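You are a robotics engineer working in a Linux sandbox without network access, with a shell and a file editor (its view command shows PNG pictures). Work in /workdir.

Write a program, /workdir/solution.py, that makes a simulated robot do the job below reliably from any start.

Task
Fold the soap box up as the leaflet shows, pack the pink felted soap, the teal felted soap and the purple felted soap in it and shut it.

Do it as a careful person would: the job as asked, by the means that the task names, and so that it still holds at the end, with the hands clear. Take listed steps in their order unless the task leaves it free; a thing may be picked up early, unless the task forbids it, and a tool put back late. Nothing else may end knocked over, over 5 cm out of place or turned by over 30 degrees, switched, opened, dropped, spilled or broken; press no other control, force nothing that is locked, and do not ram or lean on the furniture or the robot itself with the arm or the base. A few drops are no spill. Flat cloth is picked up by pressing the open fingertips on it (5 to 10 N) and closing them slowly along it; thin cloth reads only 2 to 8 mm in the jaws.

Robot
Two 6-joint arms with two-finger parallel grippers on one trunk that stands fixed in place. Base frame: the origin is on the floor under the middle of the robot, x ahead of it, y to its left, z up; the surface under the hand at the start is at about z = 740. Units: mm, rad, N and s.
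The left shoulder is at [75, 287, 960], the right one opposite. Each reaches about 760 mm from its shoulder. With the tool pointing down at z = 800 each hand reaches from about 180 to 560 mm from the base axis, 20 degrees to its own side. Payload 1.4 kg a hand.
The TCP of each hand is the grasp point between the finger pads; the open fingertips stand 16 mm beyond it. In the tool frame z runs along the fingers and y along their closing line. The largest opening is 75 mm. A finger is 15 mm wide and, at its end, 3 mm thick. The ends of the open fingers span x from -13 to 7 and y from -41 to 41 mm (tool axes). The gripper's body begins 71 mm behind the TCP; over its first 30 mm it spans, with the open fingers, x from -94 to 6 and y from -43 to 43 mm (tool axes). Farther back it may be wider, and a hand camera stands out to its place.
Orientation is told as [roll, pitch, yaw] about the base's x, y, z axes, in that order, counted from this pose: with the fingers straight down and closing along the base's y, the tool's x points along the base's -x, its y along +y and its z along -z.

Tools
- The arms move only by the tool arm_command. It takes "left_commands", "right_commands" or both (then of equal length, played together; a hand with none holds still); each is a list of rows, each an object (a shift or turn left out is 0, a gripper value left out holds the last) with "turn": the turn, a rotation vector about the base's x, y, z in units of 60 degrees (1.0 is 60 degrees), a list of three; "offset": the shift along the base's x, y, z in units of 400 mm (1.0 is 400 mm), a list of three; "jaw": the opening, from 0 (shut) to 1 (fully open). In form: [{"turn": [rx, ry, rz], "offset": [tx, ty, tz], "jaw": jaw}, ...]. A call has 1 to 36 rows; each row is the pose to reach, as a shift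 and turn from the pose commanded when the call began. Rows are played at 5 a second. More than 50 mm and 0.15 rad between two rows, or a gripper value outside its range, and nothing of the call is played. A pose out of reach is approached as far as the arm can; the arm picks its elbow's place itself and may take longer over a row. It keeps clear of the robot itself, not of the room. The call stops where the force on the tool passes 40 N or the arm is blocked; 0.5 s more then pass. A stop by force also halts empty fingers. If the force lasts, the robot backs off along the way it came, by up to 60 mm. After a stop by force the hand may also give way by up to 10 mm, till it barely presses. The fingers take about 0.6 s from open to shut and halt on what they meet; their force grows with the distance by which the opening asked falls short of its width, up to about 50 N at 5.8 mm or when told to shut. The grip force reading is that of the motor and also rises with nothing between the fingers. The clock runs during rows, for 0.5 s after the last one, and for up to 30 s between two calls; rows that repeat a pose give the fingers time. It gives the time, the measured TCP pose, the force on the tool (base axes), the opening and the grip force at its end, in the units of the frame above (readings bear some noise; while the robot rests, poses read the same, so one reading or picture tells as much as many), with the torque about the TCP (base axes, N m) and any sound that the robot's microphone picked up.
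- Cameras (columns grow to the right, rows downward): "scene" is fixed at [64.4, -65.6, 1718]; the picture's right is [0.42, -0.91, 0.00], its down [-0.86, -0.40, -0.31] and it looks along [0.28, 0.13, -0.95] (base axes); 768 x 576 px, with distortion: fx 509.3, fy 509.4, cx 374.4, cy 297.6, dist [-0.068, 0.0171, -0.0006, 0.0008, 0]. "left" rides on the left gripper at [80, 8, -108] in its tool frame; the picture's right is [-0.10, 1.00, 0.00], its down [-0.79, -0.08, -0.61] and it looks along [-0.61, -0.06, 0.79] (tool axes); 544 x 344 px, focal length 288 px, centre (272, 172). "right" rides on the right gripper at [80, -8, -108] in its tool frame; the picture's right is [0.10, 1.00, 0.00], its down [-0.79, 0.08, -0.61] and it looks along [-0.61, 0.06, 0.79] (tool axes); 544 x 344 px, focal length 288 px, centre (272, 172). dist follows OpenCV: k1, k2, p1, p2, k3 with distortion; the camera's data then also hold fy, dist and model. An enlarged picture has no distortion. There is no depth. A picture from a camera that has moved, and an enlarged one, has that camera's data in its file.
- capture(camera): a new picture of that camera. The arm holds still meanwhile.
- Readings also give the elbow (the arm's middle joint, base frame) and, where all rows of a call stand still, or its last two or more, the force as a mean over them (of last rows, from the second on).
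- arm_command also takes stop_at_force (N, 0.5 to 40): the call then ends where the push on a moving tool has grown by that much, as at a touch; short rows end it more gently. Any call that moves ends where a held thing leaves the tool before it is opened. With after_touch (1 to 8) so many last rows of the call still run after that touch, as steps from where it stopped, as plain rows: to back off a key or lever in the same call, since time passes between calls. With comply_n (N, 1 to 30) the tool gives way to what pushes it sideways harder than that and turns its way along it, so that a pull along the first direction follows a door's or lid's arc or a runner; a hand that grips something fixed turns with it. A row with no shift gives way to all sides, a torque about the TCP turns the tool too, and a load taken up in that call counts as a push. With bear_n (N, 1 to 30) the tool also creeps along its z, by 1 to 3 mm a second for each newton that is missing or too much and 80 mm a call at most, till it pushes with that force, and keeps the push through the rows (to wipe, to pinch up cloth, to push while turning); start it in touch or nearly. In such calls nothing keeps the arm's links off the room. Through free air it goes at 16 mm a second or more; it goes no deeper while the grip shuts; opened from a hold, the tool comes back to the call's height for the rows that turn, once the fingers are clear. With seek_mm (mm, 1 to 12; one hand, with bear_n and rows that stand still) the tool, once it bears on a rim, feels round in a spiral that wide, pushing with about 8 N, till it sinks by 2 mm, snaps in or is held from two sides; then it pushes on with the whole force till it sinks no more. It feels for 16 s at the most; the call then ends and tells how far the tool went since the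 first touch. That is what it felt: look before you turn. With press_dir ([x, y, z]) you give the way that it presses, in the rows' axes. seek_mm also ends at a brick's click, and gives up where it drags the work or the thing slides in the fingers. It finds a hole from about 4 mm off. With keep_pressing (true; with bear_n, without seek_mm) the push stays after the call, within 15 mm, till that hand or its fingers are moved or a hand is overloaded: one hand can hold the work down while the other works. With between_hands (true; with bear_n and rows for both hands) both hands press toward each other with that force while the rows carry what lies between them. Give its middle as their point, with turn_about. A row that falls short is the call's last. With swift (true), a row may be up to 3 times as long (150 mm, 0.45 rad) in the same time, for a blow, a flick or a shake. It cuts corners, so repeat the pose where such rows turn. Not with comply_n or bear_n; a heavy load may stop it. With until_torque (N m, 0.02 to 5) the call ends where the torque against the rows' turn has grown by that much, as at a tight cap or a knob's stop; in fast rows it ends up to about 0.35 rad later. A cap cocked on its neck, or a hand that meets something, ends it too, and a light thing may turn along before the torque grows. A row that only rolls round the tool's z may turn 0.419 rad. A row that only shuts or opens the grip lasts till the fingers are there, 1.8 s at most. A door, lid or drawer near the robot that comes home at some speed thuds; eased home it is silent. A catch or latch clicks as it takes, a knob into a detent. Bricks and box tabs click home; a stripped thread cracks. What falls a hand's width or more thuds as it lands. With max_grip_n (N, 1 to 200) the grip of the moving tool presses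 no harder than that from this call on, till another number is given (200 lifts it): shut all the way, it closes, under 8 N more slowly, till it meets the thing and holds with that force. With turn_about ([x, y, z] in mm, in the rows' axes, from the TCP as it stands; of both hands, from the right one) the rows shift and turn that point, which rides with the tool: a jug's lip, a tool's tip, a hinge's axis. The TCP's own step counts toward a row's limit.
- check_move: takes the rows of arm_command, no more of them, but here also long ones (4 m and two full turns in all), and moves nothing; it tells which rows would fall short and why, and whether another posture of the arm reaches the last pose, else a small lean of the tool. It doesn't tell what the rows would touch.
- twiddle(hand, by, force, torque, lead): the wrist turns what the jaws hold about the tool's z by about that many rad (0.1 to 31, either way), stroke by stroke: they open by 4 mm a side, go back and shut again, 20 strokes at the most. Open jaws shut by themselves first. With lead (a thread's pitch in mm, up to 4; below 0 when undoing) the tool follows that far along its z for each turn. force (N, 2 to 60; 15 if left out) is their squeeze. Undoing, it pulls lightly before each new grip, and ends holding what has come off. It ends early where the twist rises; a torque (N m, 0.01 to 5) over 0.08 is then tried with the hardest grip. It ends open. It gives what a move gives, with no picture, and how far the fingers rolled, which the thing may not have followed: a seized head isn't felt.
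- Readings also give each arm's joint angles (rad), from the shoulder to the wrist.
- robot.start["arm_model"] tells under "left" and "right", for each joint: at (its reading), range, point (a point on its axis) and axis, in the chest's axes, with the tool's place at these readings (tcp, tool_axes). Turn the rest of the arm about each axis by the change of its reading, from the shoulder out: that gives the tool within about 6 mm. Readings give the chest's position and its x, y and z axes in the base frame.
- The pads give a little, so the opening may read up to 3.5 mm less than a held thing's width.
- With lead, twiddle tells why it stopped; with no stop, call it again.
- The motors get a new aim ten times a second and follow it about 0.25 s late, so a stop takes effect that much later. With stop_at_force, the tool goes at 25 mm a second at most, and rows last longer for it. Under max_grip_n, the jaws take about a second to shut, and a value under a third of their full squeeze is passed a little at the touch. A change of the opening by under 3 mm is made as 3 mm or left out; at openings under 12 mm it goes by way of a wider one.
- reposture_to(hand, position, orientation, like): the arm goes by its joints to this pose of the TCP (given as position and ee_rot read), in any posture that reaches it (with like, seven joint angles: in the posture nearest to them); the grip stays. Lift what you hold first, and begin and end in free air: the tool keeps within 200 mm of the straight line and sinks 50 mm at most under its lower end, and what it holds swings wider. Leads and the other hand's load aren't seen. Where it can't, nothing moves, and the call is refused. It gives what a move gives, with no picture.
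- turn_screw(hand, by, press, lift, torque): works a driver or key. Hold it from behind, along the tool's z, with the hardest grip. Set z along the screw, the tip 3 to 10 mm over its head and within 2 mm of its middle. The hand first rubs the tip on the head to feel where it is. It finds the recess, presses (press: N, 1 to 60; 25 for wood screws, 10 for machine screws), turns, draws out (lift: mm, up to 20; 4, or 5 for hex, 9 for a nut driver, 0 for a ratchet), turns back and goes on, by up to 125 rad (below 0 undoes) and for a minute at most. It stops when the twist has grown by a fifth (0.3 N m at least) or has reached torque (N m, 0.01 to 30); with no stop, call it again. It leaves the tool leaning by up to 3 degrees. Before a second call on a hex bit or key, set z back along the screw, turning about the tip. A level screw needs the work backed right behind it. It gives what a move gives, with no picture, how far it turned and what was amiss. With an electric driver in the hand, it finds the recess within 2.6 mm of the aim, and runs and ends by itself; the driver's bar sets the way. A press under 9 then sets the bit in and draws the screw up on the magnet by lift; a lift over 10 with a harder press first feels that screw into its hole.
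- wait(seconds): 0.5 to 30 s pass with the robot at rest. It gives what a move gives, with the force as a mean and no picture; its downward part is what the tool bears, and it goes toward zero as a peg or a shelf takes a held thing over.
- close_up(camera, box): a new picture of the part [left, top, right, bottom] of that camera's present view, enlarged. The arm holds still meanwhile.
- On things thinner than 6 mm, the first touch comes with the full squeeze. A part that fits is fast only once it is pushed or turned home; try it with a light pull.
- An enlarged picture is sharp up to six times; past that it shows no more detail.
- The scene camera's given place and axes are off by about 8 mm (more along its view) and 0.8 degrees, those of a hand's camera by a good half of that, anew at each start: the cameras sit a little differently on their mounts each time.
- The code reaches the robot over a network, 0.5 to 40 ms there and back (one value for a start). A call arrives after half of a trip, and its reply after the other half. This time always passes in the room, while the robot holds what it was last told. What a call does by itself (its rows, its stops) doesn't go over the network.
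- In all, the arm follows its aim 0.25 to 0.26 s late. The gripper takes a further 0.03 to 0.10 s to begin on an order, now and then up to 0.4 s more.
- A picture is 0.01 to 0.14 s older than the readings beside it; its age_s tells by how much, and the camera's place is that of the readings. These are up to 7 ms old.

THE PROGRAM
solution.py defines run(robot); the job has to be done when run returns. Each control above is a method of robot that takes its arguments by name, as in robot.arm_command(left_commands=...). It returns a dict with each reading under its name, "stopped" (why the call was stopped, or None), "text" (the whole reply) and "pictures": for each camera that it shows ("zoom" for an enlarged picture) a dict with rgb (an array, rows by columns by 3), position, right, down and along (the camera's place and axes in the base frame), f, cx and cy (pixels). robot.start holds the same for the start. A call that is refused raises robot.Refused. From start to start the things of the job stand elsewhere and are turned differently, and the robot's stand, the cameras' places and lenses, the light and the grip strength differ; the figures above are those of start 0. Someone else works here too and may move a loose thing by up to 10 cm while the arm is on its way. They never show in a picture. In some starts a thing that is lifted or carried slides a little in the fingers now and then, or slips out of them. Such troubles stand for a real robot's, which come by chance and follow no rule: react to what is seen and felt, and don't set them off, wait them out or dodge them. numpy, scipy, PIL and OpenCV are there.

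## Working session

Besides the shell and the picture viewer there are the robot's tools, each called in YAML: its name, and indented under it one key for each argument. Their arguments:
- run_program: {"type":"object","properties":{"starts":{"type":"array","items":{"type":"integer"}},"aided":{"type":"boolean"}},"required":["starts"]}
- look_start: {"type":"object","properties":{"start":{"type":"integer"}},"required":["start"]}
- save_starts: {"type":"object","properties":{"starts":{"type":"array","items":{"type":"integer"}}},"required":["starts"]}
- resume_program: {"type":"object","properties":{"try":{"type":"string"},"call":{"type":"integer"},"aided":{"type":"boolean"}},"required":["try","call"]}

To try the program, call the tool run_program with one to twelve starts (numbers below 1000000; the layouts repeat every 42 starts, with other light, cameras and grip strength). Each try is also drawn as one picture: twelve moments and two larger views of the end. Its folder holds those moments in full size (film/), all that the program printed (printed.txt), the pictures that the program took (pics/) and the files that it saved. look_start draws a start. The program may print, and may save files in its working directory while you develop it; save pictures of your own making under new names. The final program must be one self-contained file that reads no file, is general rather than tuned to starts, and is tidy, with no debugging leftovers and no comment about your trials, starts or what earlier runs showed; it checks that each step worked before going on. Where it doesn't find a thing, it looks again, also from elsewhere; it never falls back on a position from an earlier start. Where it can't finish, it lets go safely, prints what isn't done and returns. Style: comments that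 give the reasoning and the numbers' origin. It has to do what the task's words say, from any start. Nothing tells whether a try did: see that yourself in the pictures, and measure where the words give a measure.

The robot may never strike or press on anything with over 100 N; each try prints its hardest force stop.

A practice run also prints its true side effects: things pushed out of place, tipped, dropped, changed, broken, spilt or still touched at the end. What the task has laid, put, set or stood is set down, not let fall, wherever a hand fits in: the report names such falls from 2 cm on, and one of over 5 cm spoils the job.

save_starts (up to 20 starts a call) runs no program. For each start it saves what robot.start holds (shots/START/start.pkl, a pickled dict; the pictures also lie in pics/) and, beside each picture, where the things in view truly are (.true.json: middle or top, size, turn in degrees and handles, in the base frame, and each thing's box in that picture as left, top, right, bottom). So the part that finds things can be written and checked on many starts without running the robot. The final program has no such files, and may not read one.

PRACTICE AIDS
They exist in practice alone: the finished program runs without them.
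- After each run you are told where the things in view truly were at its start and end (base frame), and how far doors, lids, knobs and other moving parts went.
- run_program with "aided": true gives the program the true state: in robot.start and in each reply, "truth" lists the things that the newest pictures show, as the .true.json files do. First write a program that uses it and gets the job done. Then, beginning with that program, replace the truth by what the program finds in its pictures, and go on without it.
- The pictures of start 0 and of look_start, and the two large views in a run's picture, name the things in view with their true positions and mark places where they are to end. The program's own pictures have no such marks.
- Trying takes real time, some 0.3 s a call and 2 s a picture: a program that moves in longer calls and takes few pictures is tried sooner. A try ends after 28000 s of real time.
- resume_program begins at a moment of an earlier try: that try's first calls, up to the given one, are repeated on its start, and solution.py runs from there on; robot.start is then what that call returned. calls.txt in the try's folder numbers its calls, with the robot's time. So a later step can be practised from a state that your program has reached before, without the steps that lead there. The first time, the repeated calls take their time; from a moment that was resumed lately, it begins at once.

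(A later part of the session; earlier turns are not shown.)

run_program:
  starts: [441,442,443,444,445,446,448,449,450,451,452,515]

```text
start 441: the program ran to its end; ended at 1845 s after 964 calls; force stops 0; side effects: none; picture: runs/115_start441/film.png
truly, at the start (base frame, mm): soap box middle [307.0, 229.0, 741.0], turned -4.0 degrees; pink felted soap middle [302.0, -86.0, 755.0], turned -172.0 degrees; soap box inside top [307.0, 231.0, 743.0], turned -4.0 degrees; teal felted soap middle [314.0, -170.0, 755.0], turned -172.0 degrees; purple felted soap middle [326.0, -254.0, 755.0], turned -172.0 degrees; soap box front wall middle [300.0, 119.0, 741.0], turned to -0.0 degrees (shut 90.0, open 0.0); soap box wall top middle [298.0, 92.0, 741.0], turned to -0.0 degrees (shut 90.0, open 0.0); soap box inner wall middle [297.0, 66.0, 741.0], turned to 0.0 degrees (shut 90.0, open 0.0); soap tray middle [314.0, -170.0, 746.0], turned -172.0 degrees; soap box right front ear middle [410.0, 110.0, 741.0], turned to -0.0 degrees (shut 90.0, open 0.0); soap box left front ear middle [190.0, 124.0, 741.0], turned to -0.0 degrees (shut 90.0, open 0.0); soap box right side middle [417.0, 222.0, 741.0], turned to 0.0 degrees (shut 90.0, open 0.0); soap box left side middle [197.0, 236.0, 741.0], turned to -0.0 degrees (shut 90.0, open 0.0); soap box back wall middle [314.0, 339.0, 741.0], turned to -0.0 degrees (shut 90.0, open 0.0); soap box right back ear middle [424.0, 332.0, 741.0], turned to 0.0 degrees (shut 90.0, open 0.0); soap box left back ear middle [204.0, 346.0, 741.0], turned to 0.0 degrees (shut 90.0, open 0.0)
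truly, at the end (base frame, mm): soap box middle [363.0, 125.0, 741.0], turned -4.0 degrees; pink felted soap middle [395.0, 95.0, 754.0], turned -93.0 degrees; soap box inside top [363.0, 127.0, 743.0], turned -4.0 degrees; teal felted soap middle [323.0, 99.0, 754.0], turned -91.0 degrees; purple felted soap middle [363.0, 163.0, 754.0], turned -180.0 degrees; soap tray middle [314.0, -170.0, 746.0], turned -172.0 degrees; napkin basket middle [570.0, -410.0, 765.0], turned -90.0 degrees; soap box left back ear middle [308.0, 212.0, 765.0], turned to 89.5 degrees (shut 90.0, open 0.0)
truly, parts that move: soap box front wall turns from 90 (shut) to 0 (open) degrees: -0 at the start, -0.1 to 92 on the way, 89.4 at the end; soap box wall top turns from 90 (shut) to 0 (open) degrees: -0 at the start, -0 to 93.8 on the way, 92.1 at the end; soap box inner wall turns from 90 (shut) to 0 (open) degrees: 0 at the start, -0.3 to 123.3 on the way, 87.1 at the end; soap box right front ear turns from 90 (shut) to 0 (open) degrees: -0 at the start, -27.9 to 143.5 on the way, 89.6 at the end; soap box left front ear turns from 90 (shut) to 0 (open) degrees: -0 at the start, -14.1 to 143.6 on the way, 89.6 at the end; soap box right side turns from 90 (shut) to 0 (open) degrees: 0 at the start, 0 to 146.7 on the way, 89.6 at the end; soap box left side turns from 90 (shut) to 0 (open) degrees: -0 at the start, -0 to 141.2 on the way, 89.5 at the end; soap box back wall turns from 90 (shut) to 0 (open) degrees: -0 at the start, -1.4 to 90.6 on the way, 88.8 at the end
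The box is folded, packed and shut.

start 442: the program ran to its end; ended at 2147 s after 1150 calls; force stops 0; side effects: none; picture: runs/115_start442/film.png
truly, at the start (base frame, mm): soap box middle [472.0, 132.0, 741.0], turned 21.0 degrees; pink felted soap middle [437.0, -185.0, 755.0], turned 161.0 degrees; soap box inside top [471.0, 133.0, 743.0], turned 21.0 degrees; teal felted soap middle [409.0, -266.0, 755.0], turned 161.0 degrees; purple felted soap middle [382.0, -346.0, 755.0], turned 161.0 degrees; soap box left side middle [369.0, 92.0, 741.0], turned to 0.0 degrees (shut 90.0, open 0.0); soap box left front ear middle [409.0, -13.0, 741.0], turned to -0.0 degrees (shut 90.0, open 0.0); soap tray middle [409.0, -266.0, 746.0], turned 161.0 degrees; soap box left back ear middle [330.0, 195.0, 741.0], turned to 0.0 degrees (shut 90.0, open 0.0); soap box front wall middle [511.0, 28.0, 741.0], turned to -0.0 degrees (shut 90.0, open 0.0); soap box wall top middle [520.0, 3.0, 741.0], turned to -0.0 degrees (shut 90.0, open 0.0); soap box inner wall middle [530.0, -22.0, 741.0], turned to 0.0 degrees (shut 90.0, open 0.0); soap box back wall middle [433.0, 235.0, 741.0], turned to -0.0 degrees (shut 90.0, open 0.0); soap box left lid wing middle [301.0, 300.0, 741.0], turned to 0.0 degrees (shut 90.0, open 0.0); soap box lid middle [395.0, 333.0, 741.0], turned to 0.0 degrees (shut 90.0, open 0.0); soap box right side middle [575.0, 171.0, 741.0], turned to 0.0 degrees (shut 90.0, open 0.0)
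truly, at the end (base frame, mm): soap box middle [402.0, 113.0, 741.0], turned -8.0 degrees; pink felted soap middle [360.0, 87.0, 754.0], turned -98.0 degrees; soap box inside top [403.0, 115.0, 743.0], turned -8.0 degrees; teal felted soap middle [431.0, 78.0, 754.0], turned -98.0 degrees; purple felted soap middle [407.0, 151.0, 754.0], turned 173.0 degrees; soap tray middle [409.0, -266.0, 746.0], turned 161.0 degrees; soap box left back ear middle [355.0, 204.0, 765.0], turned to 89.4 degrees (shut 90.0, open 0.0); soap box back wall middle [415.0, 199.0, 765.0], turned to 88.0 degrees (shut 90.0, open 0.0); soap box left lid wing middle [322.0, 129.0, 767.0], turned to 90.8 degrees (shut 90.0, open 0.0); soap box left side middle [317.0, 126.0, 765.0], turned to 89.6 degrees (shut 90.0, open 0.0)
truly, parts that move: soap box left side turns from 90 (shut) to 0 (open) degrees: 0 at the start, 0 to 139 on the way, 89.6 at the end; soap box left front ear turns from 90 (shut) to 0 (open) degrees: -0 at the start, -9.4 to 140.3 on the way, 89.6 at the end; soap box left back ear turns from 90 (shut) to 0 (open) degrees: 0 at the start, -9.3 to 166 on the way, 89.4 at the end; soap box front wall turns from 90 (shut) to 0 (open) degrees: -0 at the start, -0.1 to 92.5 on the way, 89.4 at the end; soap box wall top turns from 90 (shut) to 0 (open) degrees: -0 at the start, -0 to 94.1 on the way, 92.6 at the end; soap box inner wall turns from 90 (shut) to 0 (open) degrees: 0 at the start, -0.9 to 123.7 on the way, 86.5 at the end; soap box back wall turns from 90 (shut) to 0 (open) degrees: -0 at the start, -1.2 to 90.7 on the way, 88 at the end; soap box left lid wing turns from 90 (shut) to 0 (open) degrees: 0 at the start, 0 to 153 on the way, 90.8 at the end
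The box is folded, packed and shut.

start 443: the program ran to its end; ended at 2476 s after 1326 calls; force stops 0; side effects: none; picture: runs/115_start443/film.png
truly, at the start (base frame, mm): soap box middle [373.0, 82.0, 741.0], turned 27.0 degrees; pink felted soap middle [282.0, -200.0, 755.0], turned 174.0 degrees; soap box inside top [372.0, 83.0, 743.0], turned 27.0 degrees; teal felted soap middle [273.0, -284.0, 755.0], turned 174.0 degrees; purple felted soap middle [264.0, -369.0, 755.0], turned 174.0 degrees; soap box left side middle [275.0, 31.0, 741.0], turned to 0.0 degrees (shut 90.0, open 0.0); soap box left front ear middle [326.0, -69.0, 741.0], turned to -0.0 degrees (shut 90.0, open 0.0); soap box left back ear middle [225.0, 129.0, 741.0], turned to 0.0 degrees (shut 90.0, open 0.0); soap box front wall middle [423.0, -16.0, 741.0], turned to -0.0 degrees (shut 90.0, open 0.0); soap tray middle [273.0, -284.0, 746.0], turned 174.0 degrees; soap box wall top middle [436.0, -40.0, 741.0], turned to -0.0 degrees (shut 90.0, open 0.0); soap box back wall middle [322.0, 180.0, 741.0], turned to -0.0 degrees (shut 90.0, open 0.0); soap box inner wall middle [448.0, -64.0, 741.0], turned to 0.0 degrees (shut 90.0, open 0.0); soap box right side middle [471.0, 132.0, 741.0], turned to 0.0 degrees (shut 90.0, open 0.0); soap box left lid wing middle [183.0, 230.0, 741.0], turned to 0.0 degrees (shut 90.0, open 0.0); soap box right front ear middle [522.0, 32.0, 741.0], turned to -0.0 degrees (shut 90.0, open 0.0)
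truly, at the end (base frame, mm): soap box middle [384.0, 124.0, 741.0], turned -3.0 degrees; soap box inside top [384.0, 126.0, 743.0], turned -3.0 degrees; teal felted soap middle [389.0, 166.0, 754.0], turned -3.0 degrees; soap tray middle [273.0, -284.0, 746.0], turned 174.0 degrees; soap box left back ear middle [328.0, 210.0, 765.0], turned to 91.2 degrees (shut 90.0, open 0.0); soap box back wall middle [389.0, 211.0, 765.0], turned to 88.8 degrees (shut 90.0, open 0.0); napkin basket middle [520.0, -510.0, 765.0], turned -90.0 degrees; soap box left lid wing middle [304.0, 132.0, 767.0], turned to 95.4 degrees (shut 90.0, open 0.0); soap box left side middle [297.0, 129.0, 765.0], turned to 89.6 degrees (shut 90.0, open 0.0); soap box right back ear middle [448.0, 203.0, 765.0], turned to 91.2 degrees (shut 90.0, open 0.0); soap box lid middle [384.0, 130.0, 785.0], turned to 93.5 degrees (shut 90.0, open 0.0)
truly, parts that move: soap box left side turns from 90 (shut) to 0 (open) degrees: 0 at the start, 0 to 140.6 on the way, 89.6 at the end; soap box left front ear turns from 90 (shut) to 0 (open) degrees: -0 at the start, -12.7 to 144.2 on the way, 89.6 at the end; soap box left back ear turns from 90 (shut) to 0 (open) degrees: 0 at the start, -12.7 to 167.7 on the way, 91.2 at the end; soap box front wall turns from 90 (shut) to 0 (open) degrees: -0 at the start, -0.1 to 90.7 on the way, 89.4 at the end; soap box wall top turns from 90 (shut) to 0 (open) degrees: -0 at the start, -3.3 to 91.1 on the way, 90.1 at the end; soap box back wall turns from 90 (shut) to 0 (open) degrees: -0 at the start, -0.3 to 90.8 on the way, 88.8 at the end; soap box inner wall turns from 90 (shut) to 0 (open) degrees: 0 at the start, -0.9 to 126.6 on the way, 89 at the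 end; soap box right side turns from 90 (shut) to 0 (open) degrees: 0 at the start, 0 to 137.3 on the way, 89.6 at the end
The box is folded, packed and shut.

start 444: the program ran to its end; ended at 2549 s after 1316 calls; force stops 1, the hardest at 40 N; side effects: none; picture: runs/115_start444/film.png
truly, at the start (base frame, mm): soap box middle [389.0, 152.0, 741.0], turned 15.0 degrees; pink felted soap middle [295.0, -86.0, 755.0], turned 159.0 degrees; soap box inside top [388.0, 154.0, 743.0], turned 15.0 degrees; teal felted soap middle [265.0, -165.0, 755.0], turned 159.0 degrees; purple felted soap middle [235.0, -244.0, 755.0], turned 159.0 degrees; soap box left side middle [282.0, 124.0, 741.0], turned to 0.0 degrees (shut 90.0, open 0.0); soap box left front ear middle [311.0, 15.0, 741.0], turned to -0.0 degrees (shut 90.0, open 0.0); soap box front wall middle [417.0, 45.0, 741.0], turned to -0.0 degrees (shut 90.0, open 0.0); soap box left back ear middle [255.0, 230.0, 741.0], turned to 0.0 degrees (shut 90.0, open 0.0); soap box wall top middle [424.0, 19.0, 741.0], turned to -0.0 degrees (shut 90.0, open 0.0); soap tray middle [265.0, -165.0, 746.0], turned 159.0 degrees; soap box back wall middle [361.0, 259.0, 741.0], turned to -0.0 degrees (shut 90.0, open 0.0); soap box inner wall middle [430.0, -6.0, 741.0], turned to 0.0 degrees (shut 90.0, open 0.0); soap box right side middle [495.0, 180.0, 741.0], turned to 0.0 degrees (shut 90.0, open 0.0); soap box right front ear middle [524.0, 71.0, 741.0], turned to -0.0 degrees (shut 90.0, open 0.0); leaflet middle [600.0, 202.0, 888.0], turned -84.0 degrees
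truly, at the end (base frame, mm): soap box middle [387.0, 123.0, 741.0], turned -5.0 degrees; pink felted soap middle [350.0, 97.0, 754.0], turned 87.0 degrees; soap box inside top [387.0, 124.0, 743.0], turned -5.0 degrees; teal felted soap middle [418.0, 91.0, 754.0], turned 88.0 degrees; purple felted soap middle [388.0, 164.0, 754.0], turned -3.0 degrees; napkin basket middle [520.0, -410.0, 765.0], turned -90.0 degrees; soap tray middle [265.0, -165.0, 746.0], turned 159.0 degrees
truly, parts that move: soap box left side turns from 90 (shut) to 0 (open) degrees: 0 at the start, 0 to 140.9 on the way, 89.4 at the end; soap box left front ear turns from 90 (shut) to 0 (open) degrees: -0 at the start, -13.3 to 142.8 on the way, 89.6 at the end; soap box front wall turns from 90 (shut) to 0 (open) degrees: -0 at the start, -0.1 to 91.8 on the way, 89.4 at the end; soap box left back ear turns from 90 (shut) to 0 (open) degrees: 0 at the start, -13.3 to 163.8 on the way, 89.5 at the end; soap box wall top turns from 90 (shut) to 0 (open) degrees: -0 at the start, -0 to 91.3 on the way, 89.9 at the end; soap box back wall turns from 90 (shut) to 0 (open) degrees: -0 at the start, -1.7 to 90.7 on the way, 88.9 at the end; soap box inner wall turns from 90 (shut) to 0 (open) degrees: 0 at the start, 0 to 124 on the way, 89.2 at the end; soap box right side turns from 90 (shut) to 0 (open) degrees: 0 at the start, 0 to 142.3 on the way, 89.4 at the end
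The box is folded, packed and shut.

start 445: the program ran to its end; ended at 2438 s after 1305 calls; force stops 2, the hardest at 40 N; side effects: none; picture: runs/115_start445/film.png
truly, at the start (base frame, mm): soap box middle [388.0, 188.0, 741.0], turned -5.0 degrees; pink felted soap middle [485.0, -131.0, 755.0], turned -97.0 degrees; soap box inside top [388.0, 190.0, 743.0], turned -5.0 degrees; teal felted soap middle [569.0, -140.0, 755.0], turned -97.0 degrees; purple felted soap middle [654.0, -150.0, 755.0], turned -97.0 degrees; soap box left front ear middle [268.0, 87.0, 741.0], turned to -0.0 degrees (shut 90.0, open 0.0); soap box left side middle [278.0, 199.0, 741.0], turned to 0.0 degrees (shut 90.0, open 0.0); soap box front wall middle [377.0, 79.0, 741.0], turned to -0.0 degrees (shut 90.0, open 0.0); soap box wall top middle [375.0, 52.0, 741.0], turned to -0.0 degrees (shut 90.0, open 0.0); soap box inner wall middle [372.0, 26.0, 741.0], turned to 0.0 degrees (shut 90.0, open 0.0); soap box left back ear middle [289.0, 308.0, 741.0], turned to 0.0 degrees (shut 90.0, open 0.0); soap tray middle [569.0, -140.0, 746.0], turned -97.0 degrees; soap box back wall middle [398.0, 298.0, 741.0], turned to -0.0 degrees (shut 90.0, open 0.0); soap box right front ear middle [487.0, 66.0, 741.0], turned to -0.0 degrees (shut 90.0, open 0.0); soap box right side middle [497.0, 178.0, 741.0], turned to 0.0 degrees (shut 90.0, open 0.0); soap box right back ear middle [508.0, 287.0, 741.0], turned to 0.0 degrees (shut 90.0, open 0.0)
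truly, at the end (base frame, mm): soap box middle [365.0, 126.0, 741.0], turned 0.0 degrees; soap box inside top [365.0, 127.0, 743.0], turned 0.0 degrees; soap box left back ear middle [304.0, 209.0, 765.0], turned to 89.5 degrees (shut 90.0, open 0.0); soap box back wall middle [364.0, 213.0, 765.0], turned to 88.2 degrees (shut 90.0, open 0.0); soap box right back ear middle [424.0, 210.0, 765.0], turned to 89.5 degrees (shut 90.0, open 0.0); soap box left lid wing middle [285.0, 129.0, 768.0], turned to 95.9 degrees (shut 90.0, open 0.0); soap box left side middle [278.0, 125.0, 765.0], turned to 89.5 degrees (shut 90.0, open 0.0); soap box lid middle [365.0, 132.0, 786.0], turned to 93.6 degrees (shut 90.0, open 0.0)
truly, parts that move: soap box left front ear turns from 90 (shut) to 0 (open) degrees: -0 at the start, -14.6 to 145.5 on the way, 89.6 at the end; soap box left side turns from 90 (shut) to 0 (open) degrees: 0 at the start, 0 to 141.5 on the way, 89.5 at the end; soap box front wall turns from 90 (shut) to 0 (open) degrees: -0 at the start, -0.1 to 90.8 on the way, 89.4 at the end; soap box wall top turns from 90 (shut) to 0 (open) degrees: -0 at the start, -3.1 to 91.4 on the way, 89.6 at the end; soap box inner wall turns from 90 (shut) to 0 (open) degrees: 0 at the start, -0.1 to 125.5 on the way, 89.5 at the end; soap box left back ear turns from 90 (shut) to 0 (open) degrees: 0 at the start, -14.6 to 163.4 on the way, 89.5 at the end; soap box back wall turns from 90 (shut) to 0 (open) degrees: -0 at the start, -1.1 to 90.7 on the way, 88.2 at the end; soap box right front ear turns from 90 (shut) to 0 (open) degrees: -0 at the start, -9.7 to 139.2 on the way, 89.6 at the end
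The box is folded, packed and shut.

start 446: the program ran to its end; ended at 1977 s after 1037 calls; force stops 0; side effects: none; picture: runs/115_start446/film.png
truly, at the start (base frame, mm): soap box middle [326.0, 199.0, 741.0], turned -13.0 degrees; pink felted soap middle [384.0, -164.0, 755.0], turned -85.0 degrees; soap box inside top [326.0, 200.0, 743.0], turned -13.0 degrees; teal felted soap middle [468.0, -157.0, 755.0], turned -85.0 degrees; purple felted soap middle [553.0, -149.0, 755.0], turned -85.0 degrees; soap box front wall middle [301.0, 91.0, 741.0], turned to -0.0 degrees (shut 90.0, open 0.0); soap box wall top middle [295.0, 65.0, 741.0], turned to -0.0 degrees (shut 90.0, open 0.0); soap box left front ear middle [193.0, 114.0, 741.0], turned to -0.0 degrees (shut 90.0, open 0.0); soap box inner wall middle [289.0, 39.0, 741.0], turned to 0.0 degrees (shut 90.0, open 0.0); soap box left side middle [218.0, 223.0, 741.0], turned to 0.0 degrees (shut 90.0, open 0.0); soap box right front ear middle [408.0, 65.0, 741.0], turned to -0.0 degrees (shut 90.0, open 0.0); soap box right side middle [433.0, 174.0, 741.0], turned to 0.0 degrees (shut 90.0, open 0.0); soap box back wall middle [350.0, 306.0, 741.0], turned to -0.0 degrees (shut 90.0, open 0.0); soap box left back ear middle [243.0, 330.0, 741.0], turned to 0.0 degrees (shut 90.0, open 0.0); napkin basket middle [570.0, -410.0, 765.0], turned -90.0 degrees; soap box right back ear middle [457.0, 281.0, 741.0], turned to 0.0 degrees (shut 90.0, open 0.0)
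truly, at the end (base frame, mm): soap box middle [349.0, 134.0, 741.0], turned 0.0 degrees; soap box inside top [349.0, 136.0, 743.0], turned 0.0 degrees; soap box left back ear middle [290.0, 217.0, 765.0], turned to 90.9 degrees (shut 90.0, open 0.0); soap box back wall middle [350.0, 221.0, 765.0], turned to 87.6 degrees (shut 90.0, open 0.0); soap box right back ear middle [410.0, 216.0, 765.0], turned to 90.8 degrees (shut 90.0, open 0.0); soap box left lid wing middle [269.0, 138.0, 768.0], turned to 94.0 degrees (shut 90.0, open 0.0); soap box left side middle [263.0, 134.0, 765.0], turned to 89.6 degrees (shut 90.0, open 0.0); soap box lid middle [349.0, 141.0, 786.0], turned to 94.1 degrees (shut 90.0, open 0.0); napkin basket middle [570.0, -410.0, 765.0], turned -90.0 degrees
truly, parts that move: soap box front wall turns from 90 (shut) to 0 (open) degrees: -0 at the start, -0.1 to 90.9 on the way, 89.4 at the end; soap box wall top turns from 90 (shut) to 0 (open) degrees: -0 at the start, -0 to 92 on the way, 90.3 at the end; soap box left front ear turns from 90 (shut) to 0 (open) degrees: -0 at the start, -53.8 to 141 on the way, 89.6 at the end; soap box inner wall turns from 90 (shut) to 0 (open) degrees: 0 at the start, -0.1 to 125.9 on the way, 88.8 at the end; soap box left side turns from 90 (shut) to 0 (open) degrees: 0 at the start, 0 to 153.2 on the way, 89.6 at the end; soap box right front ear turns from 90 (shut) to 0 (open) degrees: -0 at the start, -8 to 143.6 on the way, 89.6 at the end; soap box right side turns from 90 (shut) to 0 (open) degrees: 0 at the start, 0 to 138.3 on the way, 89.6 at the end; soap box back wall turns from 90 (shut) to 0 (open) degrees: -0 at the start, -0.2 to 90.7 on the way, 87.6 at the end
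The box is folded, packed and shut.

start 448: the program ran to its end; ended at 1831 s after 952 calls; force stops 0; side effects: none; picture: runs/115_start448/film.png
truly, at the start (base frame, mm): soap box middle [393.0, 34.0, 741.0], turned 3.0 degrees; pink felted soap middle [742.0, -239.0, 755.0], turned 96.0 degrees; soap box inside top [393.0, 36.0, 743.0], turned 3.0 degrees; teal felted soap middle [657.0, -248.0, 755.0], turned 96.0 degrees; purple felted soap middle [573.0, -256.0, 755.0], turned 96.0 degrees; soap box left side middle [283.0, 28.0, 741.0], turned to -0.0 degrees (shut 90.0, open 0.0); soap box left back ear middle [277.0, 138.0, 741.0], turned to 0.0 degrees (shut 90.0, open 0.0); soap box left front ear middle [290.0, -84.0, 741.0], turned to -0.0 degrees (shut 90.0, open 0.0); soap box back wall middle [387.0, 144.0, 741.0], turned to -0.0 degrees (shut 90.0, open 0.0); soap box inner wall middle [402.0, -129.0, 741.0], turned to 0.0 degrees (shut 90.0, open 0.0); soap box front wall middle [399.0, -76.0, 741.0], turned to -0.0 degrees (shut 90.0, open 0.0); soap box wall top middle [401.0, -103.0, 741.0], turned to -0.0 degrees (shut 90.0, open 0.0); soap box left lid wing middle [281.0, 247.0, 741.0], turned to 0.0 degrees (shut 90.0, open 0.0); soap box right side middle [503.0, 41.0, 741.0], turned to 0.0 degrees (shut 90.0, open 0.0); soap box lid middle [381.0, 249.0, 741.0], turned to 0.0 degrees (shut 90.0, open 0.0); soap box right back ear middle [497.0, 150.0, 741.0], turned to 0.0 degrees (shut 90.0, open 0.0)
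truly, at the end (base frame, mm): soap box middle [408.0, 82.0, 741.0], turned 1.0 degrees; soap box inside top [408.0, 84.0, 743.0], turned 1.0 degrees; soap box left back ear middle [346.0, 164.0, 765.0], turned to 89.7 degrees (shut 90.0, open 0.0); soap box back wall middle [407.0, 170.0, 765.0], turned to 87.4 degrees (shut 90.0, open 0.0)
truly, parts that move: soap box left side turns from 90 (shut) to 0 (open) degrees: -0 at the start, -0 to 139.5 on the way, 89.5 at the end; soap box left back ear turns from 90 (shut) to 0 (open) degrees: 0 at the start, -10.4 to 168.8 on the way, 89.7 at the end; soap box left front ear turns from 90 (shut) to 0 (open) degrees: -0 at the start, -10.4 to 138.3 on the way, 89.6 at the end; soap box back wall turns from 90 (shut) to 0 (open) degrees: -0 at the start, -0.6 to 90.6 on the way, 87.4 at the end; soap box inner wall turns from 90 (shut) to 0 (open) degrees: 0 at the start, -0.2 to 124.3 on the way, 87.5 at the end; soap box front wall turns from 90 (shut) to 0 (open) degrees: -0 at the start, -0.1 to 92.1 on the way, 89.4 at the end; soap box wall top turns from 90 (shut) to 0 (open) degrees: -0 at the start, -0.8 to 93.2 on the way, 91.7 at the end; soap box left lid wing turns from 90 (shut) to 0 (open) degrees: 0 at the start, 0 to 163.1 on the way, 97.3 at the end
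The box is folded, packed and shut.

start 449: the program ran to its end; ended at 1853 s after 921 calls; force stops 0; side effects: none; picture: runs/115_start449/film.png
truly, at the start (base frame, mm): soap box middle [406.0, 71.0, 741.0], turned 9.0 degrees; pink felted soap middle [526.0, -221.0, 755.0], turned -103.0 degrees; soap box inside top [406.0, 73.0, 743.0], turned 9.0 degrees; teal felted soap middle [609.0, -240.0, 755.0], turned -103.0 degrees; purple felted soap middle [691.0, -259.0, 755.0], turned -103.0 degrees; soap box left side middle [297.0, 54.0, 741.0], turned to 0.0 degrees (shut 90.0, open 0.0); soap box left back ear middle [281.0, 163.0, 741.0], turned to 0.0 degrees (shut 90.0, open 0.0); soap box left front ear middle [314.0, -57.0, 741.0], turned to -0.0 degrees (shut 90.0, open 0.0); soap box back wall middle [389.0, 180.0, 741.0], turned to -0.0 degrees (shut 90.0, open 0.0); soap box front wall middle [423.0, -38.0, 741.0], turned to -0.0 degrees (shut 90.0, open 0.0); soap box inner wall middle [431.0, -90.0, 741.0], turned to 0.0 degrees (shut 90.0, open 0.0); soap box wall top middle [427.0, -64.0, 741.0], turned to -0.0 degrees (shut 90.0, open 0.0); soap box left lid wing middle [274.0, 272.0, 741.0], turned to 0.0 degrees (shut 90.0, open 0.0); soap box lid middle [373.0, 284.0, 741.0], turned to 0.0 degrees (shut 90.0, open 0.0); soap box right side middle [515.0, 88.0, 741.0], turned to 0.0 degrees (shut 90.0, open 0.0); soap box right back ear middle [498.0, 196.0, 741.0], turned to 0.0 degrees (shut 90.0, open 0.0)
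truly, at the end (base frame, mm): soap box middle [375.0, 125.0, 741.0], turned -3.0 degrees; pink felted soap middle [378.0, 165.0, 754.0], turned 178.0 degrees; soap box inside top [375.0, 127.0, 743.0], turned -3.0 degrees; teal felted soap middle [406.0, 96.0, 754.0], turned -93.0 degrees; purple felted soap middle [342.0, 98.0, 754.0], turned 85.0 degrees
truly, parts that move: soap box left side turns from 90 (shut) to 0 (open) degrees: 0 at the start, 0 to 141.1 on the way, 89.5 at the end; soap box left back ear turns from 90 (shut) to 0 (open) degrees: 0 at the start, -13.8 to 161.7 on the way, 89.5 at the end; soap box left front ear turns from 90 (shut) to 0 (open) degrees: -0 at the start, -13.8 to 146.2 on the way, 89.6 at the end; soap box back wall turns from 90 (shut) to 0 (open) degrees: -0 at the start, -0.8 to 90.7 on the way, 88.5 at the end; soap box front wall turns from 90 (shut) to 0 (open) degrees: -0 at the start, -0.1 to 91.9 on the way, 89.4 at the end; soap box inner wall turns from 90 (shut) to 0 (open) degrees: 0 at the start, -0.1 to 122.3 on the way, 87.1 at the end; soap box wall top turns from 90 (shut) to 0 (open) degrees: -0 at the start, -0 to 94 on the way, 92.1 at the end; soap box left lid wing turns from 90 (shut) to 0 (open) degrees: 0 at the start, 0 to 160.6 on the way, 95.4 at the end
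The box is folded, packed and shut.

start 450: the program ran to its end; ended at 2088 s after 1075 calls; force stops 0; side effects: none; picture: runs/115_start450/film.png
truly, at the start (base frame, mm): soap box middle [346.0, 91.0, 741.0], turned 2.0 degrees; pink felted soap middle [259.0, -189.0, 755.0], turned -97.0 degrees; soap box inside top [346.0, 93.0, 743.0], turned 2.0 degrees; teal felted soap middle [343.0, -200.0, 755.0], turned -97.0 degrees; purple felted soap middle [427.0, -211.0, 755.0], turned -97.0 degrees; soap tray middle [343.0, -200.0, 746.0], turned -97.0 degrees; soap box left side middle [236.0, 87.0, 741.0], turned to 0.0 degrees (shut 90.0, open 0.0); soap box inner wall middle [352.0, -73.0, 741.0], turned to 0.0 degrees (shut 90.0, open 0.0); soap box left front ear middle [240.0, -25.0, 741.0], turned to -0.0 degrees (shut 90.0, open 0.0); soap box wall top middle [351.0, -46.0, 741.0], turned to -0.0 degrees (shut 90.0, open 0.0); soap box front wall middle [350.0, -19.0, 741.0], turned to -0.0 degrees (shut 90.0, open 0.0); soap box left back ear middle [233.0, 197.0, 741.0], turned to 0.0 degrees (shut 90.0, open 0.0); soap box back wall middle [343.0, 201.0, 741.0], turned to -0.0 degrees (shut 90.0, open 0.0); soap box right front ear middle [460.0, -18.0, 741.0], turned to -0.0 degrees (shut 90.0, open 0.0); soap box right side middle [456.0, 95.0, 741.0], turned to 0.0 degrees (shut 90.0, open 0.0); soap box right back ear middle [452.0, 204.0, 741.0], turned to 0.0 degrees (shut 90.0, open 0.0)
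truly, at the end (base frame, mm): soap box middle [364.0, 115.0, 741.0], turned 3.0 degrees; soap tray middle [343.0, -200.0, 746.0], turned -97.0 degrees; napkin basket middle [570.0, -510.0, 765.0], turned -90.0 degrees
truly, parts that move: soap box left side turns from 90 (shut) to 0 (open) degrees: 0 at the start, 0 to 140.4 on the way, 89.5 at the end; soap box inner wall turns from 90 (shut) to 0 (open) degrees: 0 at the start, 0 to 124.6 on the way, 88.5 at the end; soap box left front ear turns from 90 (shut) to 0 (open) degrees: -0 at the start, -12.4 to 142.7 on the way, 89.6 at the end; soap box wall top turns from 90 (shut) to 0 (open) degrees: -0 at the start, -0 to 92.2 on the way, 90.6 at the end; soap box front wall turns from 90 (shut) to 0 (open) degrees: -0 at the start, -0.1 to 92.1 on the way, 89.4 at the end; soap box left back ear turns from 90 (shut) to 0 (open) degrees: 0 at the start, -12.4 to 166.9 on the way, 89.4 at the end; soap box back wall turns from 90 (shut) to 0 (open) degrees: -0 at the start, -0.2 to 90.6 on the way, 87.4 at the end; soap box right front ear turns from 90 (shut) to 0 (open) degrees: -0 at the start, -12.5 to 135.9 on the way, 89.6 at the end
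The box is folded, packed and shut.

start 451: the program ran to its end; ended at 2423 s after 1317 calls; force stops 3, the hardest at 70 N; side effects: none; picture: runs/115_start451/film.png
truly, at the start (base frame, mm): soap box middle [363.0, 178.0, 741.0], turned -10.0 degrees; pink felted soap middle [452.0, -161.0, 755.0], turned -83.0 degrees; soap box inside top [364.0, 179.0, 743.0], turned -10.0 degrees; teal felted soap middle [537.0, -151.0, 755.0], turned -83.0 degrees; purple felted soap middle [621.0, -140.0, 755.0], turned -83.0 degrees; soap box front wall middle [344.0, 69.0, 741.0], turned to -0.0 degrees (shut 90.0, open 0.0); soap box left side middle [255.0, 197.0, 741.0], turned to 0.0 degrees (shut 90.0, open 0.0); soap box left front ear middle [236.0, 86.0, 741.0], turned to -0.0 degrees (shut 90.0, open 0.0); soap box wall top middle [340.0, 43.0, 741.0], turned to -0.0 degrees (shut 90.0, open 0.0); soap box inner wall middle [335.0, 16.0, 741.0], turned to 0.0 degrees (shut 90.0, open 0.0); soap box right side middle [472.0, 159.0, 741.0], turned to 0.0 degrees (shut 90.0, open 0.0); soap box right front ear middle [452.0, 48.0, 741.0], turned to -0.0 degrees (shut 90.0, open 0.0); soap box back wall middle [382.0, 286.0, 741.0], turned to -0.0 degrees (shut 90.0, open 0.0); soap box left back ear middle [274.0, 305.0, 741.0], turned to 0.0 degrees (shut 90.0, open 0.0); soap tray middle [537.0, -151.0, 746.0], turned -83.0 degrees; soap box right back ear middle [491.0, 267.0, 741.0], turned to 0.0 degrees (shut 90.0, open 0.0)
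truly, at the end (base frame, mm): soap box middle [360.0, 126.0, 741.0], turned 0.0 degrees; soap box inside top [360.0, 128.0, 743.0], turned 0.0 degrees; soap box left back ear middle [300.0, 209.0, 765.0], turned to 89.5 degrees (shut 90.0, open 0.0); soap box back wall middle [361.0, 214.0, 765.0], turned to 87.4 degrees (shut 90.0, open 0.0); soap box right back ear middle [421.0, 209.0, 765.0], turned to 89.6 degrees (shut 90.0, open 0.0); soap box left lid wing middle [280.0, 130.0, 770.0], turned to 96.4 degrees (shut 90.0, open 0.0); soap box left side middle [274.0, 126.0, 765.0], turned to 89.4 degrees (shut 90.0, open 0.0); soap box lid middle [360.0, 133.0, 788.0], turned to 92.8 degrees (shut 90.0, open 0.0); napkin basket middle [570.0, -460.0, 765.0], turned -90.0 degrees
truly, parts that move: soap box front wall turns from 90 (shut) to 0 (open) degrees: -0 at the start, -0.1 to 91 on the way, 89.4 at the end; soap box left side turns from 90 (shut) to 0 (open) degrees: 0 at the start, 0 to 141.1 on the way, 89.4 at the end; soap box left front ear turns from 90 (shut) to 0 (open) degrees: -0 at the start, -13.9 to 145.2 on the way, 89.6 at the end; soap box wall top turns from 90 (shut) to 0 (open) degrees: -0 at the start, -0.1 to 92.8 on the way, 91.1 at the end; soap box inner wall turns from 90 (shut) to 0 (open) degrees: 0 at the start, -1.2 to 125.3 on the way, 88.1 at the end; soap box right side turns from 90 (shut) to 0 (open) degrees: 0 at the start, 0 to 139.4 on the way, 89.4 at the end; soap box right front ear turns from 90 (shut) to 0 (open) degrees: -0 at the start, -10.2 to 136.6 on the way, 89.6 at the end; soap box back wall turns from 90 (shut) to 0 (open) degrees: -0 at the start, -0.5 to 90.6 on the way, 87.4 at the end
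The box is folded, packed and shut.

start 452: the program ran to its end; ended at 2053 s after 1066 calls; force stops 0; side effects: none; picture: runs/115_start452/film.png
truly, at the start (base frame, mm): soap box middle [350.0, 131.0, 741.0], turned 1.0 degrees; pink felted soap middle [482.0, -149.0, 755.0], turned 86.0 degrees; soap box inside top [350.0, 133.0, 743.0], turned 1.0 degrees; teal felted soap middle [398.0, -144.0, 755.0], turned 86.0 degrees; purple felted soap middle [313.0, -138.0, 755.0], turned 86.0 degrees; soap box back wall middle [347.0, 241.0, 741.0], turned to -0.0 degrees (shut 90.0, open 0.0); soap tray middle [398.0, -144.0, 746.0], turned 86.0 degrees; soap box inner wall middle [353.0, -33.0, 741.0], turned to 0.0 degrees (shut 90.0, open 0.0); soap box right side middle [460.0, 133.0, 741.0], turned to 0.0 degrees (shut 90.0, open 0.0); soap box right back ear middle [457.0, 243.0, 741.0], turned to 0.0 degrees (shut 90.0, open 0.0); soap box left side middle [239.0, 129.0, 741.0], turned to 0.0 degrees (shut 90.0, open 0.0); soap box wall top middle [352.0, -6.0, 741.0], turned to -0.0 degrees (shut 90.0, open 0.0); soap box left back ear middle [237.0, 238.0, 741.0], turned to 0.0 degrees (shut 90.0, open 0.0); leaflet middle [599.0, 228.0, 888.0], turned -96.0 degrees; soap box front wall middle [352.0, 21.0, 741.0], turned to -0.0 degrees (shut 90.0, open 0.0); soap box left front ear middle [242.0, 16.0, 741.0], turned to -0.0 degrees (shut 90.0, open 0.0)
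truly, at the end (base frame, mm): soap box middle [369.0, 144.0, 741.0], turned 7.0 degrees; soap box inside top [368.0, 145.0, 743.0], turned 7.0 degrees; purple felted soap middle [362.0, 187.0, 754.0], turned -174.0 degrees; napkin basket middle [520.0, -410.0, 765.0], turned -90.0 degrees
truly, parts that move: soap box back wall turns from 90 (shut) to 0 (open) degrees: -0 at the start, -2.5 to 90.8 on the way, 89 at the end; soap box inner wall turns from 90 (shut) to 0 (open) degrees: 0 at the start, 0 to 126.3 on the way, 90.2 at the end; soap box right side turns from 90 (shut) to 0 (open) degrees: 0 at the start, 0 to 141.1 on the way, 89.6 at the end; soap box right back ear turns from 90 (shut) to 0 (open) degrees: 0 at the start, -13.8 to 168.5 on the way, 93 at the end; soap box left side turns from 90 (shut) to 0 (open) degrees: 0 at the start, 0 to 149 on the way, 89.6 at the end; soap box wall top turns from 90 (shut) to 0 (open) degrees: -0 at the start, -0 to 90.4 on the way, 88.9 at the end; soap box left back ear turns from 90 (shut) to 0 (open) degrees: 0 at the start, -38.1 to 166.1 on the way, 93.1 at the end; soap box front wall turns from 90 (shut) to 0 (open) degrees: -0 at the start, -0.1 to 90.8 on the way, 89.4 at the end
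The box is folded, packed and shut.

start 515: the program ran to its end; ended at 2055 s after 1079 calls; force stops 0; side effects: none; picture: runs/115_start515/film.png
truly, at the start (base frame, mm): soap box middle [545.0, 94.0, 741.0], turned 29.0 degrees; pink felted soap middle [507.0, -360.0, 755.0], turned 11.0 degrees; soap box inside top [544.0, 96.0, 743.0], turned 29.0 degrees; teal felted soap middle [492.0, -277.0, 755.0], turned 11.0 degrees; purple felted soap middle [476.0, -193.0, 755.0], turned 11.0 degrees; soap box left back ear middle [396.0, 137.0, 741.0], turned to 0.0 degrees (shut 90.0, open 0.0); soap box left side middle [449.0, 41.0, 741.0], turned to 0.0 degrees (shut 90.0, open 0.0); soap box left lid wing middle [352.0, 237.0, 741.0], turned to 0.0 degrees (shut 90.0, open 0.0); soap box back wall middle [492.0, 191.0, 741.0], turned to -0.0 degrees (shut 90.0, open 0.0); soap box left front ear middle [503.0, -57.0, 741.0], turned to -0.0 degrees (shut 90.0, open 0.0); soap box lid middle [441.0, 283.0, 741.0], turned to 0.0 degrees (shut 90.0, open 0.0); soap box front wall middle [598.0, -2.0, 741.0], turned to -0.0 degrees (shut 90.0, open 0.0); soap box wall top middle [611.0, -26.0, 741.0], turned to -0.0 degrees (shut 90.0, open 0.0); soap box lid flap middle [393.0, 371.0, 741.0], turned to 0.0 degrees (shut 90.0, open 0.0); soap box right back ear middle [589.0, 243.0, 741.0], turned to 0.0 degrees (shut 90.0, open 0.0); soap box inner wall middle [624.0, -49.0, 741.0], turned to 0.0 degrees (shut 90.0, open 0.0)
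truly, at the end (base frame, mm): soap box middle [416.0, 127.0, 741.0], turned -3.0 degrees; soap box inside top [416.0, 129.0, 743.0], turned -3.0 degrees; teal felted soap middle [450.0, 95.0, 754.0], turned 87.0 degrees; purple felted soap middle [422.0, 167.0, 754.0], turned -4.0 degrees; soap box left back ear middle [361.0, 214.0, 765.0], turned to 89.6 degrees (shut 90.0, open 0.0); soap box back wall middle [421.0, 214.0, 765.0], turned to 89.9 degrees (shut 90.0, open 0.0); soap tray middle [492.0, -277.0, 746.0], turned 11.0 degrees
truly, parts that move: soap box left back ear turns from 90 (shut) to 0 (open) degrees: 0 at the start, -9.2 to 163.7 on the way, 89.6 at the end; soap box left side turns from 90 (shut) to 0 (open) degrees: 0 at the start, 0 to 138.9 on the way, 89.4 at the end; soap box left lid wing turns from 90 (shut) to 0 (open) degrees: 0 at the start, 0 to 162.4 on the way, 96.5 at the end; soap box back wall turns from 90 (shut) to 0 (open) degrees: -0 at the start, -1.1 to 90.7 on the way, 89.9 at the end; soap box left front ear turns from 90 (shut) to 0 (open) degrees: -0 at the start, -9.2 to 143.5 on the way, 89.6 at the end; soap box lid turns from 90 (shut) to 0 (open) degrees: 0 at the start, -2.8 to 92.5 on the way, 92.5 at the end; soap box front wall turns from 90 (shut) to 0 (open) degrees: -0 at the start, -0.1 to 92.4 on the way, 89.4 at the end; soap box wall top turns from 90 (shut) to 0 (open) degrees: -0 at the start, -0 to 93.6 on the way, 92.1 at the end
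The box is folded, packed and shut.
```

```bash
cd /workdir && cp solution.py solution_115.py && cat m.py && python3 m.py 115 && ls runs/115_start451 && head -3 runs/115_start451/calls.txt && grep -n -i -E "stop|force" runs/115_start451/calls.txt | head
```

```text
import sys,glob,cv2,numpy as np
rows=[]
for d in sorted(glob.glob(f'runs/{sys.argv[1]}_start*')):
    z=sorted(glob.glob(d+'/pics/*zoom.png'),key=lambda f:int(f.split('/')[-1].split('_')[0]))
    ims=[]
    for f in (z[-4],z[-1]):
        im=cv2.imread(f);h,w=im.shape[:2];s=250/max(h,w);im=cv2.resize(im,None,fx=s,fy=s,interpolation=cv2.INTER_AREA)
        c=np.zeros((250,250,3),np.uint8);c[:im.shape[0],:im.shape[1]]=im[:250,:250];ims.append(c)
    im=np.hstack(ims);cv2.putText(im,d.split('start')[1],(4,20),0,.7,(0,255,255),2);rows.append(im)
while len(rows)%3: rows.append(rows[0]*0)
cv2.imwrite('o.png',np.vstack([np.hstack(rows[i:i+3]) for i in range(0,len(rows),3)]))
calls.txt
film
film.png
pics
printed.txt
solution.py
1 0.8 s reposture_to
2 1.4 s reposture_to
3 4.2 s arm_command
```

View /workdir/o.png

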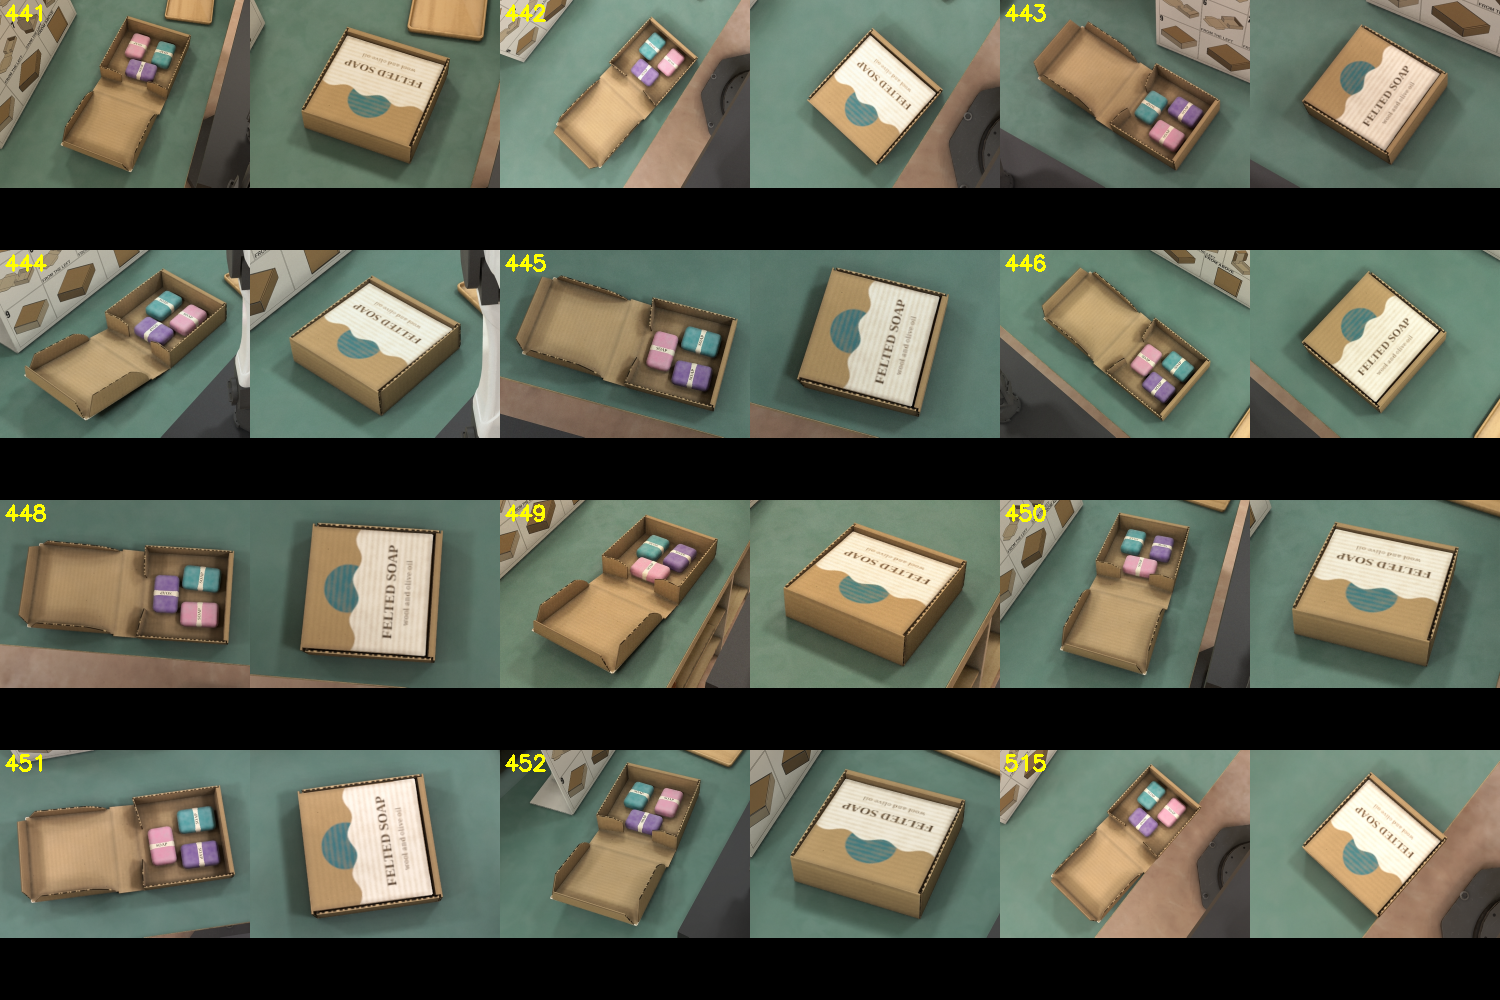

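```bash
cd /workdir && python3 - <<'EOF'
import os
d='runs/115_start451'
L=[l.split() for l in open(d+'/calls.txt')]
s='';pt=0
for l in L:
    n,t,k=int(l[0]),float(l[1]),l[3]
    c={'arm_command':'a','reposture_to':'R','wait':'w','capture':'C','close_up':'Z'}.get(k,'?')
    if n%100==1: s+=f'\n{n:5d} '
    if n%10==1: s+=' '
    s+=c
print(s)
print(sorted(os.listdir(d+'/film')))
EOF
sed -n 1,400p src/d_move.py | grep -n -E "def |Mishap|stopped" 
```

```text
    1  RRaaCZaCaC aCaCaCaCaC aaCaCaCaCa CaZCaZCaaa aaaawawaaw aaaaaZCaaa aaaaaaaawa wawawawaaa aaZCaaaaaa aaaawawawa
  101  wawaaaaaZC aaaaaaaRRa aawaaaaZCa ZCaZCaaaaa aaaaaaZaZC aaaaaaaaaw aaaaZCaZCa aaaaaaaaaw aawaaaaaZC aZCaaaaaaa
  201  aaawawawaw aRRaaaaZZa ZCaaaaaaaa aawawawawa waRRaaaaaZ CaZCaaaaaa aaaawawawa wawaaaaaZC aZCaaaaaaa RRaaawaaaa
  301  ZCaaaaaaaa awaaaaZCaa ZCaaaaaaaa aaawaaaaaa ZCaZCaaaaa aaaaaawaaa aaaZCaaZCa aaaaaaaaaa aaaaawaaaa aaZCaZCaaa
  401  aaaaaaaaaa aawaaaaaaZ CaZCaaaaaa aaaawawawa awaaaaaZCa aaaaaaaaaa wawawaawaw aaaaaZCaaa aaaaaaaawa wawawawaaa
  501  aaZCaaaaaa aaaaawawaw awawaaaaaZ CaaZCaaaaa aaaaaaaaaa aawaaaaaaa aaaaaaaaaa aaaaaaaaaa aZCaZCaZCa aaaaaaaaaa
  601  aaaaaaRRaa aaaaaaaaaa aZCaaaaaaa aaaaaaaaRR aaaaaaRRaa aRRaaaaaaR RaaaaRRaaa aaaaaaaaaa aaaaaZZaZC aRRaaaaZZZ
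  701  CaZCaaaaaa aaaaaZaZCa ZCaaaaaaaa aaaaaaaaRR aaaaaRRaaR RaaaaaaZCa aaaaaaaaaa aaaaaaaaaa aaaaaaaaaa aaZCaaZCaa
  801  aaaaaaaawa waawaaaaaZ Caaaaaaaaa aawawawawa waaaaaZCaa aaaaaaaawa wawawawaaa aaZCaZCaaa aaaaaaaaaa aaawaaaaaa
  901  ZCaZCaaaaa aaaaawawaw awawaaaaaZ CaZCaaaaaa aaawaaaaZC aaaaaaaaaw aaaaZCaZCa ZCaaaaaaaa aaaaaZaZCa aaaaaaaawa
 1001  aaaZCaZCaa aaaaaaawaa aaZCaZCaZC aaaaaaaaaa aaaZaZCaaa aaaaaaawaw awawawaaaa aZCaaaaaaa aaawawawaw awaaaaaZCa
 1101  aaaaaaaawa aaaZCaaaaa aaaawaaaaZ CaZCaaaaaa aaaaaaaaRR aaaaaaaaZZ aZCaaaaaaa aaaaaaaaaw aawaaaaaaZ CaCaaaaaaa
 1201  aaZCCaaaaa aaaCaCaCaa aaaaaaaZCC aaaaaaaCaC aCaaaaaaaa CaCaaaaaaa aaZCCaaaaa aaaCaCZaaa ZaaZCaaaaa aaaaaaaaaa
 1301  aawaaaaZ
['00_0s.png', '01_73s.png', '02_159s.png', '03_252s.png', '04_502s.png', '05_791s.png', '06_1085s.png', '07_1408s.png', '08_1899s.png', '09_2124s.png', '10_2298s.png', '11_2423s.png']
14:def beads(a, b, radius, count):
19:def link_spheres(hand, opening):
35:def arm_spheres(hand, q, opening=75, errors=None):
43:def body_room(hand, q, opening):
49:def gap(a, b):
54:def card_spheres(box, without=None, names=NAMES):
64:    def __init__(self, x, R, at=(0, 0, TIP), force=(0, 0, 0)):
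67:    def shifted(self, by, force=(0, 0, 0)):
70:    def withdrawn(self, back, up=0):
73:    def pushing(self, force=(0, 0, 0)):
76:    def toward(self, other, f):
81:    def joints(self, hand):
84:    def command(self, hand):
88:            raise Mishap("a pose is out of reach")
95:    def __init__(self, robot):
109:    def believe(self, belief):
114:    def box(self):
117:    def parking(self, hand):
121:        def aside(swing):
125:        def cost(swing):
131:    def resume(self):
150:    def read_joints(self, hand):
153:    def flex(self, hand):
157:    def joints(self, hand):
160:    def pose(self, hand, at=(0, 0, TIP)):
164:    def push(self, hand, at):
170:    def opening(self, hand):
173:    def spheres(self, hand):
176:    def view(self, camera, picture):
183:    def look(self, camera):
186:    def overview(self):
193:    def observe(self, *hands, mm=20, deg=5):
200:            raise Mishap("the box is not as expected")
204:    def play(self, paths, jaws=None, again=3):
231:                    raise Mishap("a move was cut short")
235:    def send(self, tool="arm_command", **call):
244:        if self.reading["stopped"] or "out of reach" in text:
248:    def command(self, hand, q):
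256:    def follow(self, hand, steps, jaws=None):
268:    def together(self, paths, jaws=None):
273:    def move(self, hand, *poses, speed=12, rate=4, jaw=None):
283:    def grip(self, hand, opening, force=200, rows=3):
287:            raise Mishap("the fingers have jammed")
291:    def wait(self, seconds):
293:            raise Mishap("a hand was overloaded")
295:    def settle(self, hand, within=0.8):
306:            raise Mishap("a hand does not get to its place")
308:    def feel(self, hand):
320:    def clearance(self, hand, q, obstacles, opening=75):
327:    def obstacles(self, hand, carrying=False):
332:    def park(self, *hands):
337:    def travel(self, hand, target, jaw=None, carrying=False):
344:            raise Mishap("a pose is out of reach")
347:        def room(q):
350:        def shifted(q, by, back=0):
354:        def way_out(q):
368:        def free(a, b):
371:        def routes():
385:            raise Mishap("there is no free way for the " + hand + " arm")
```

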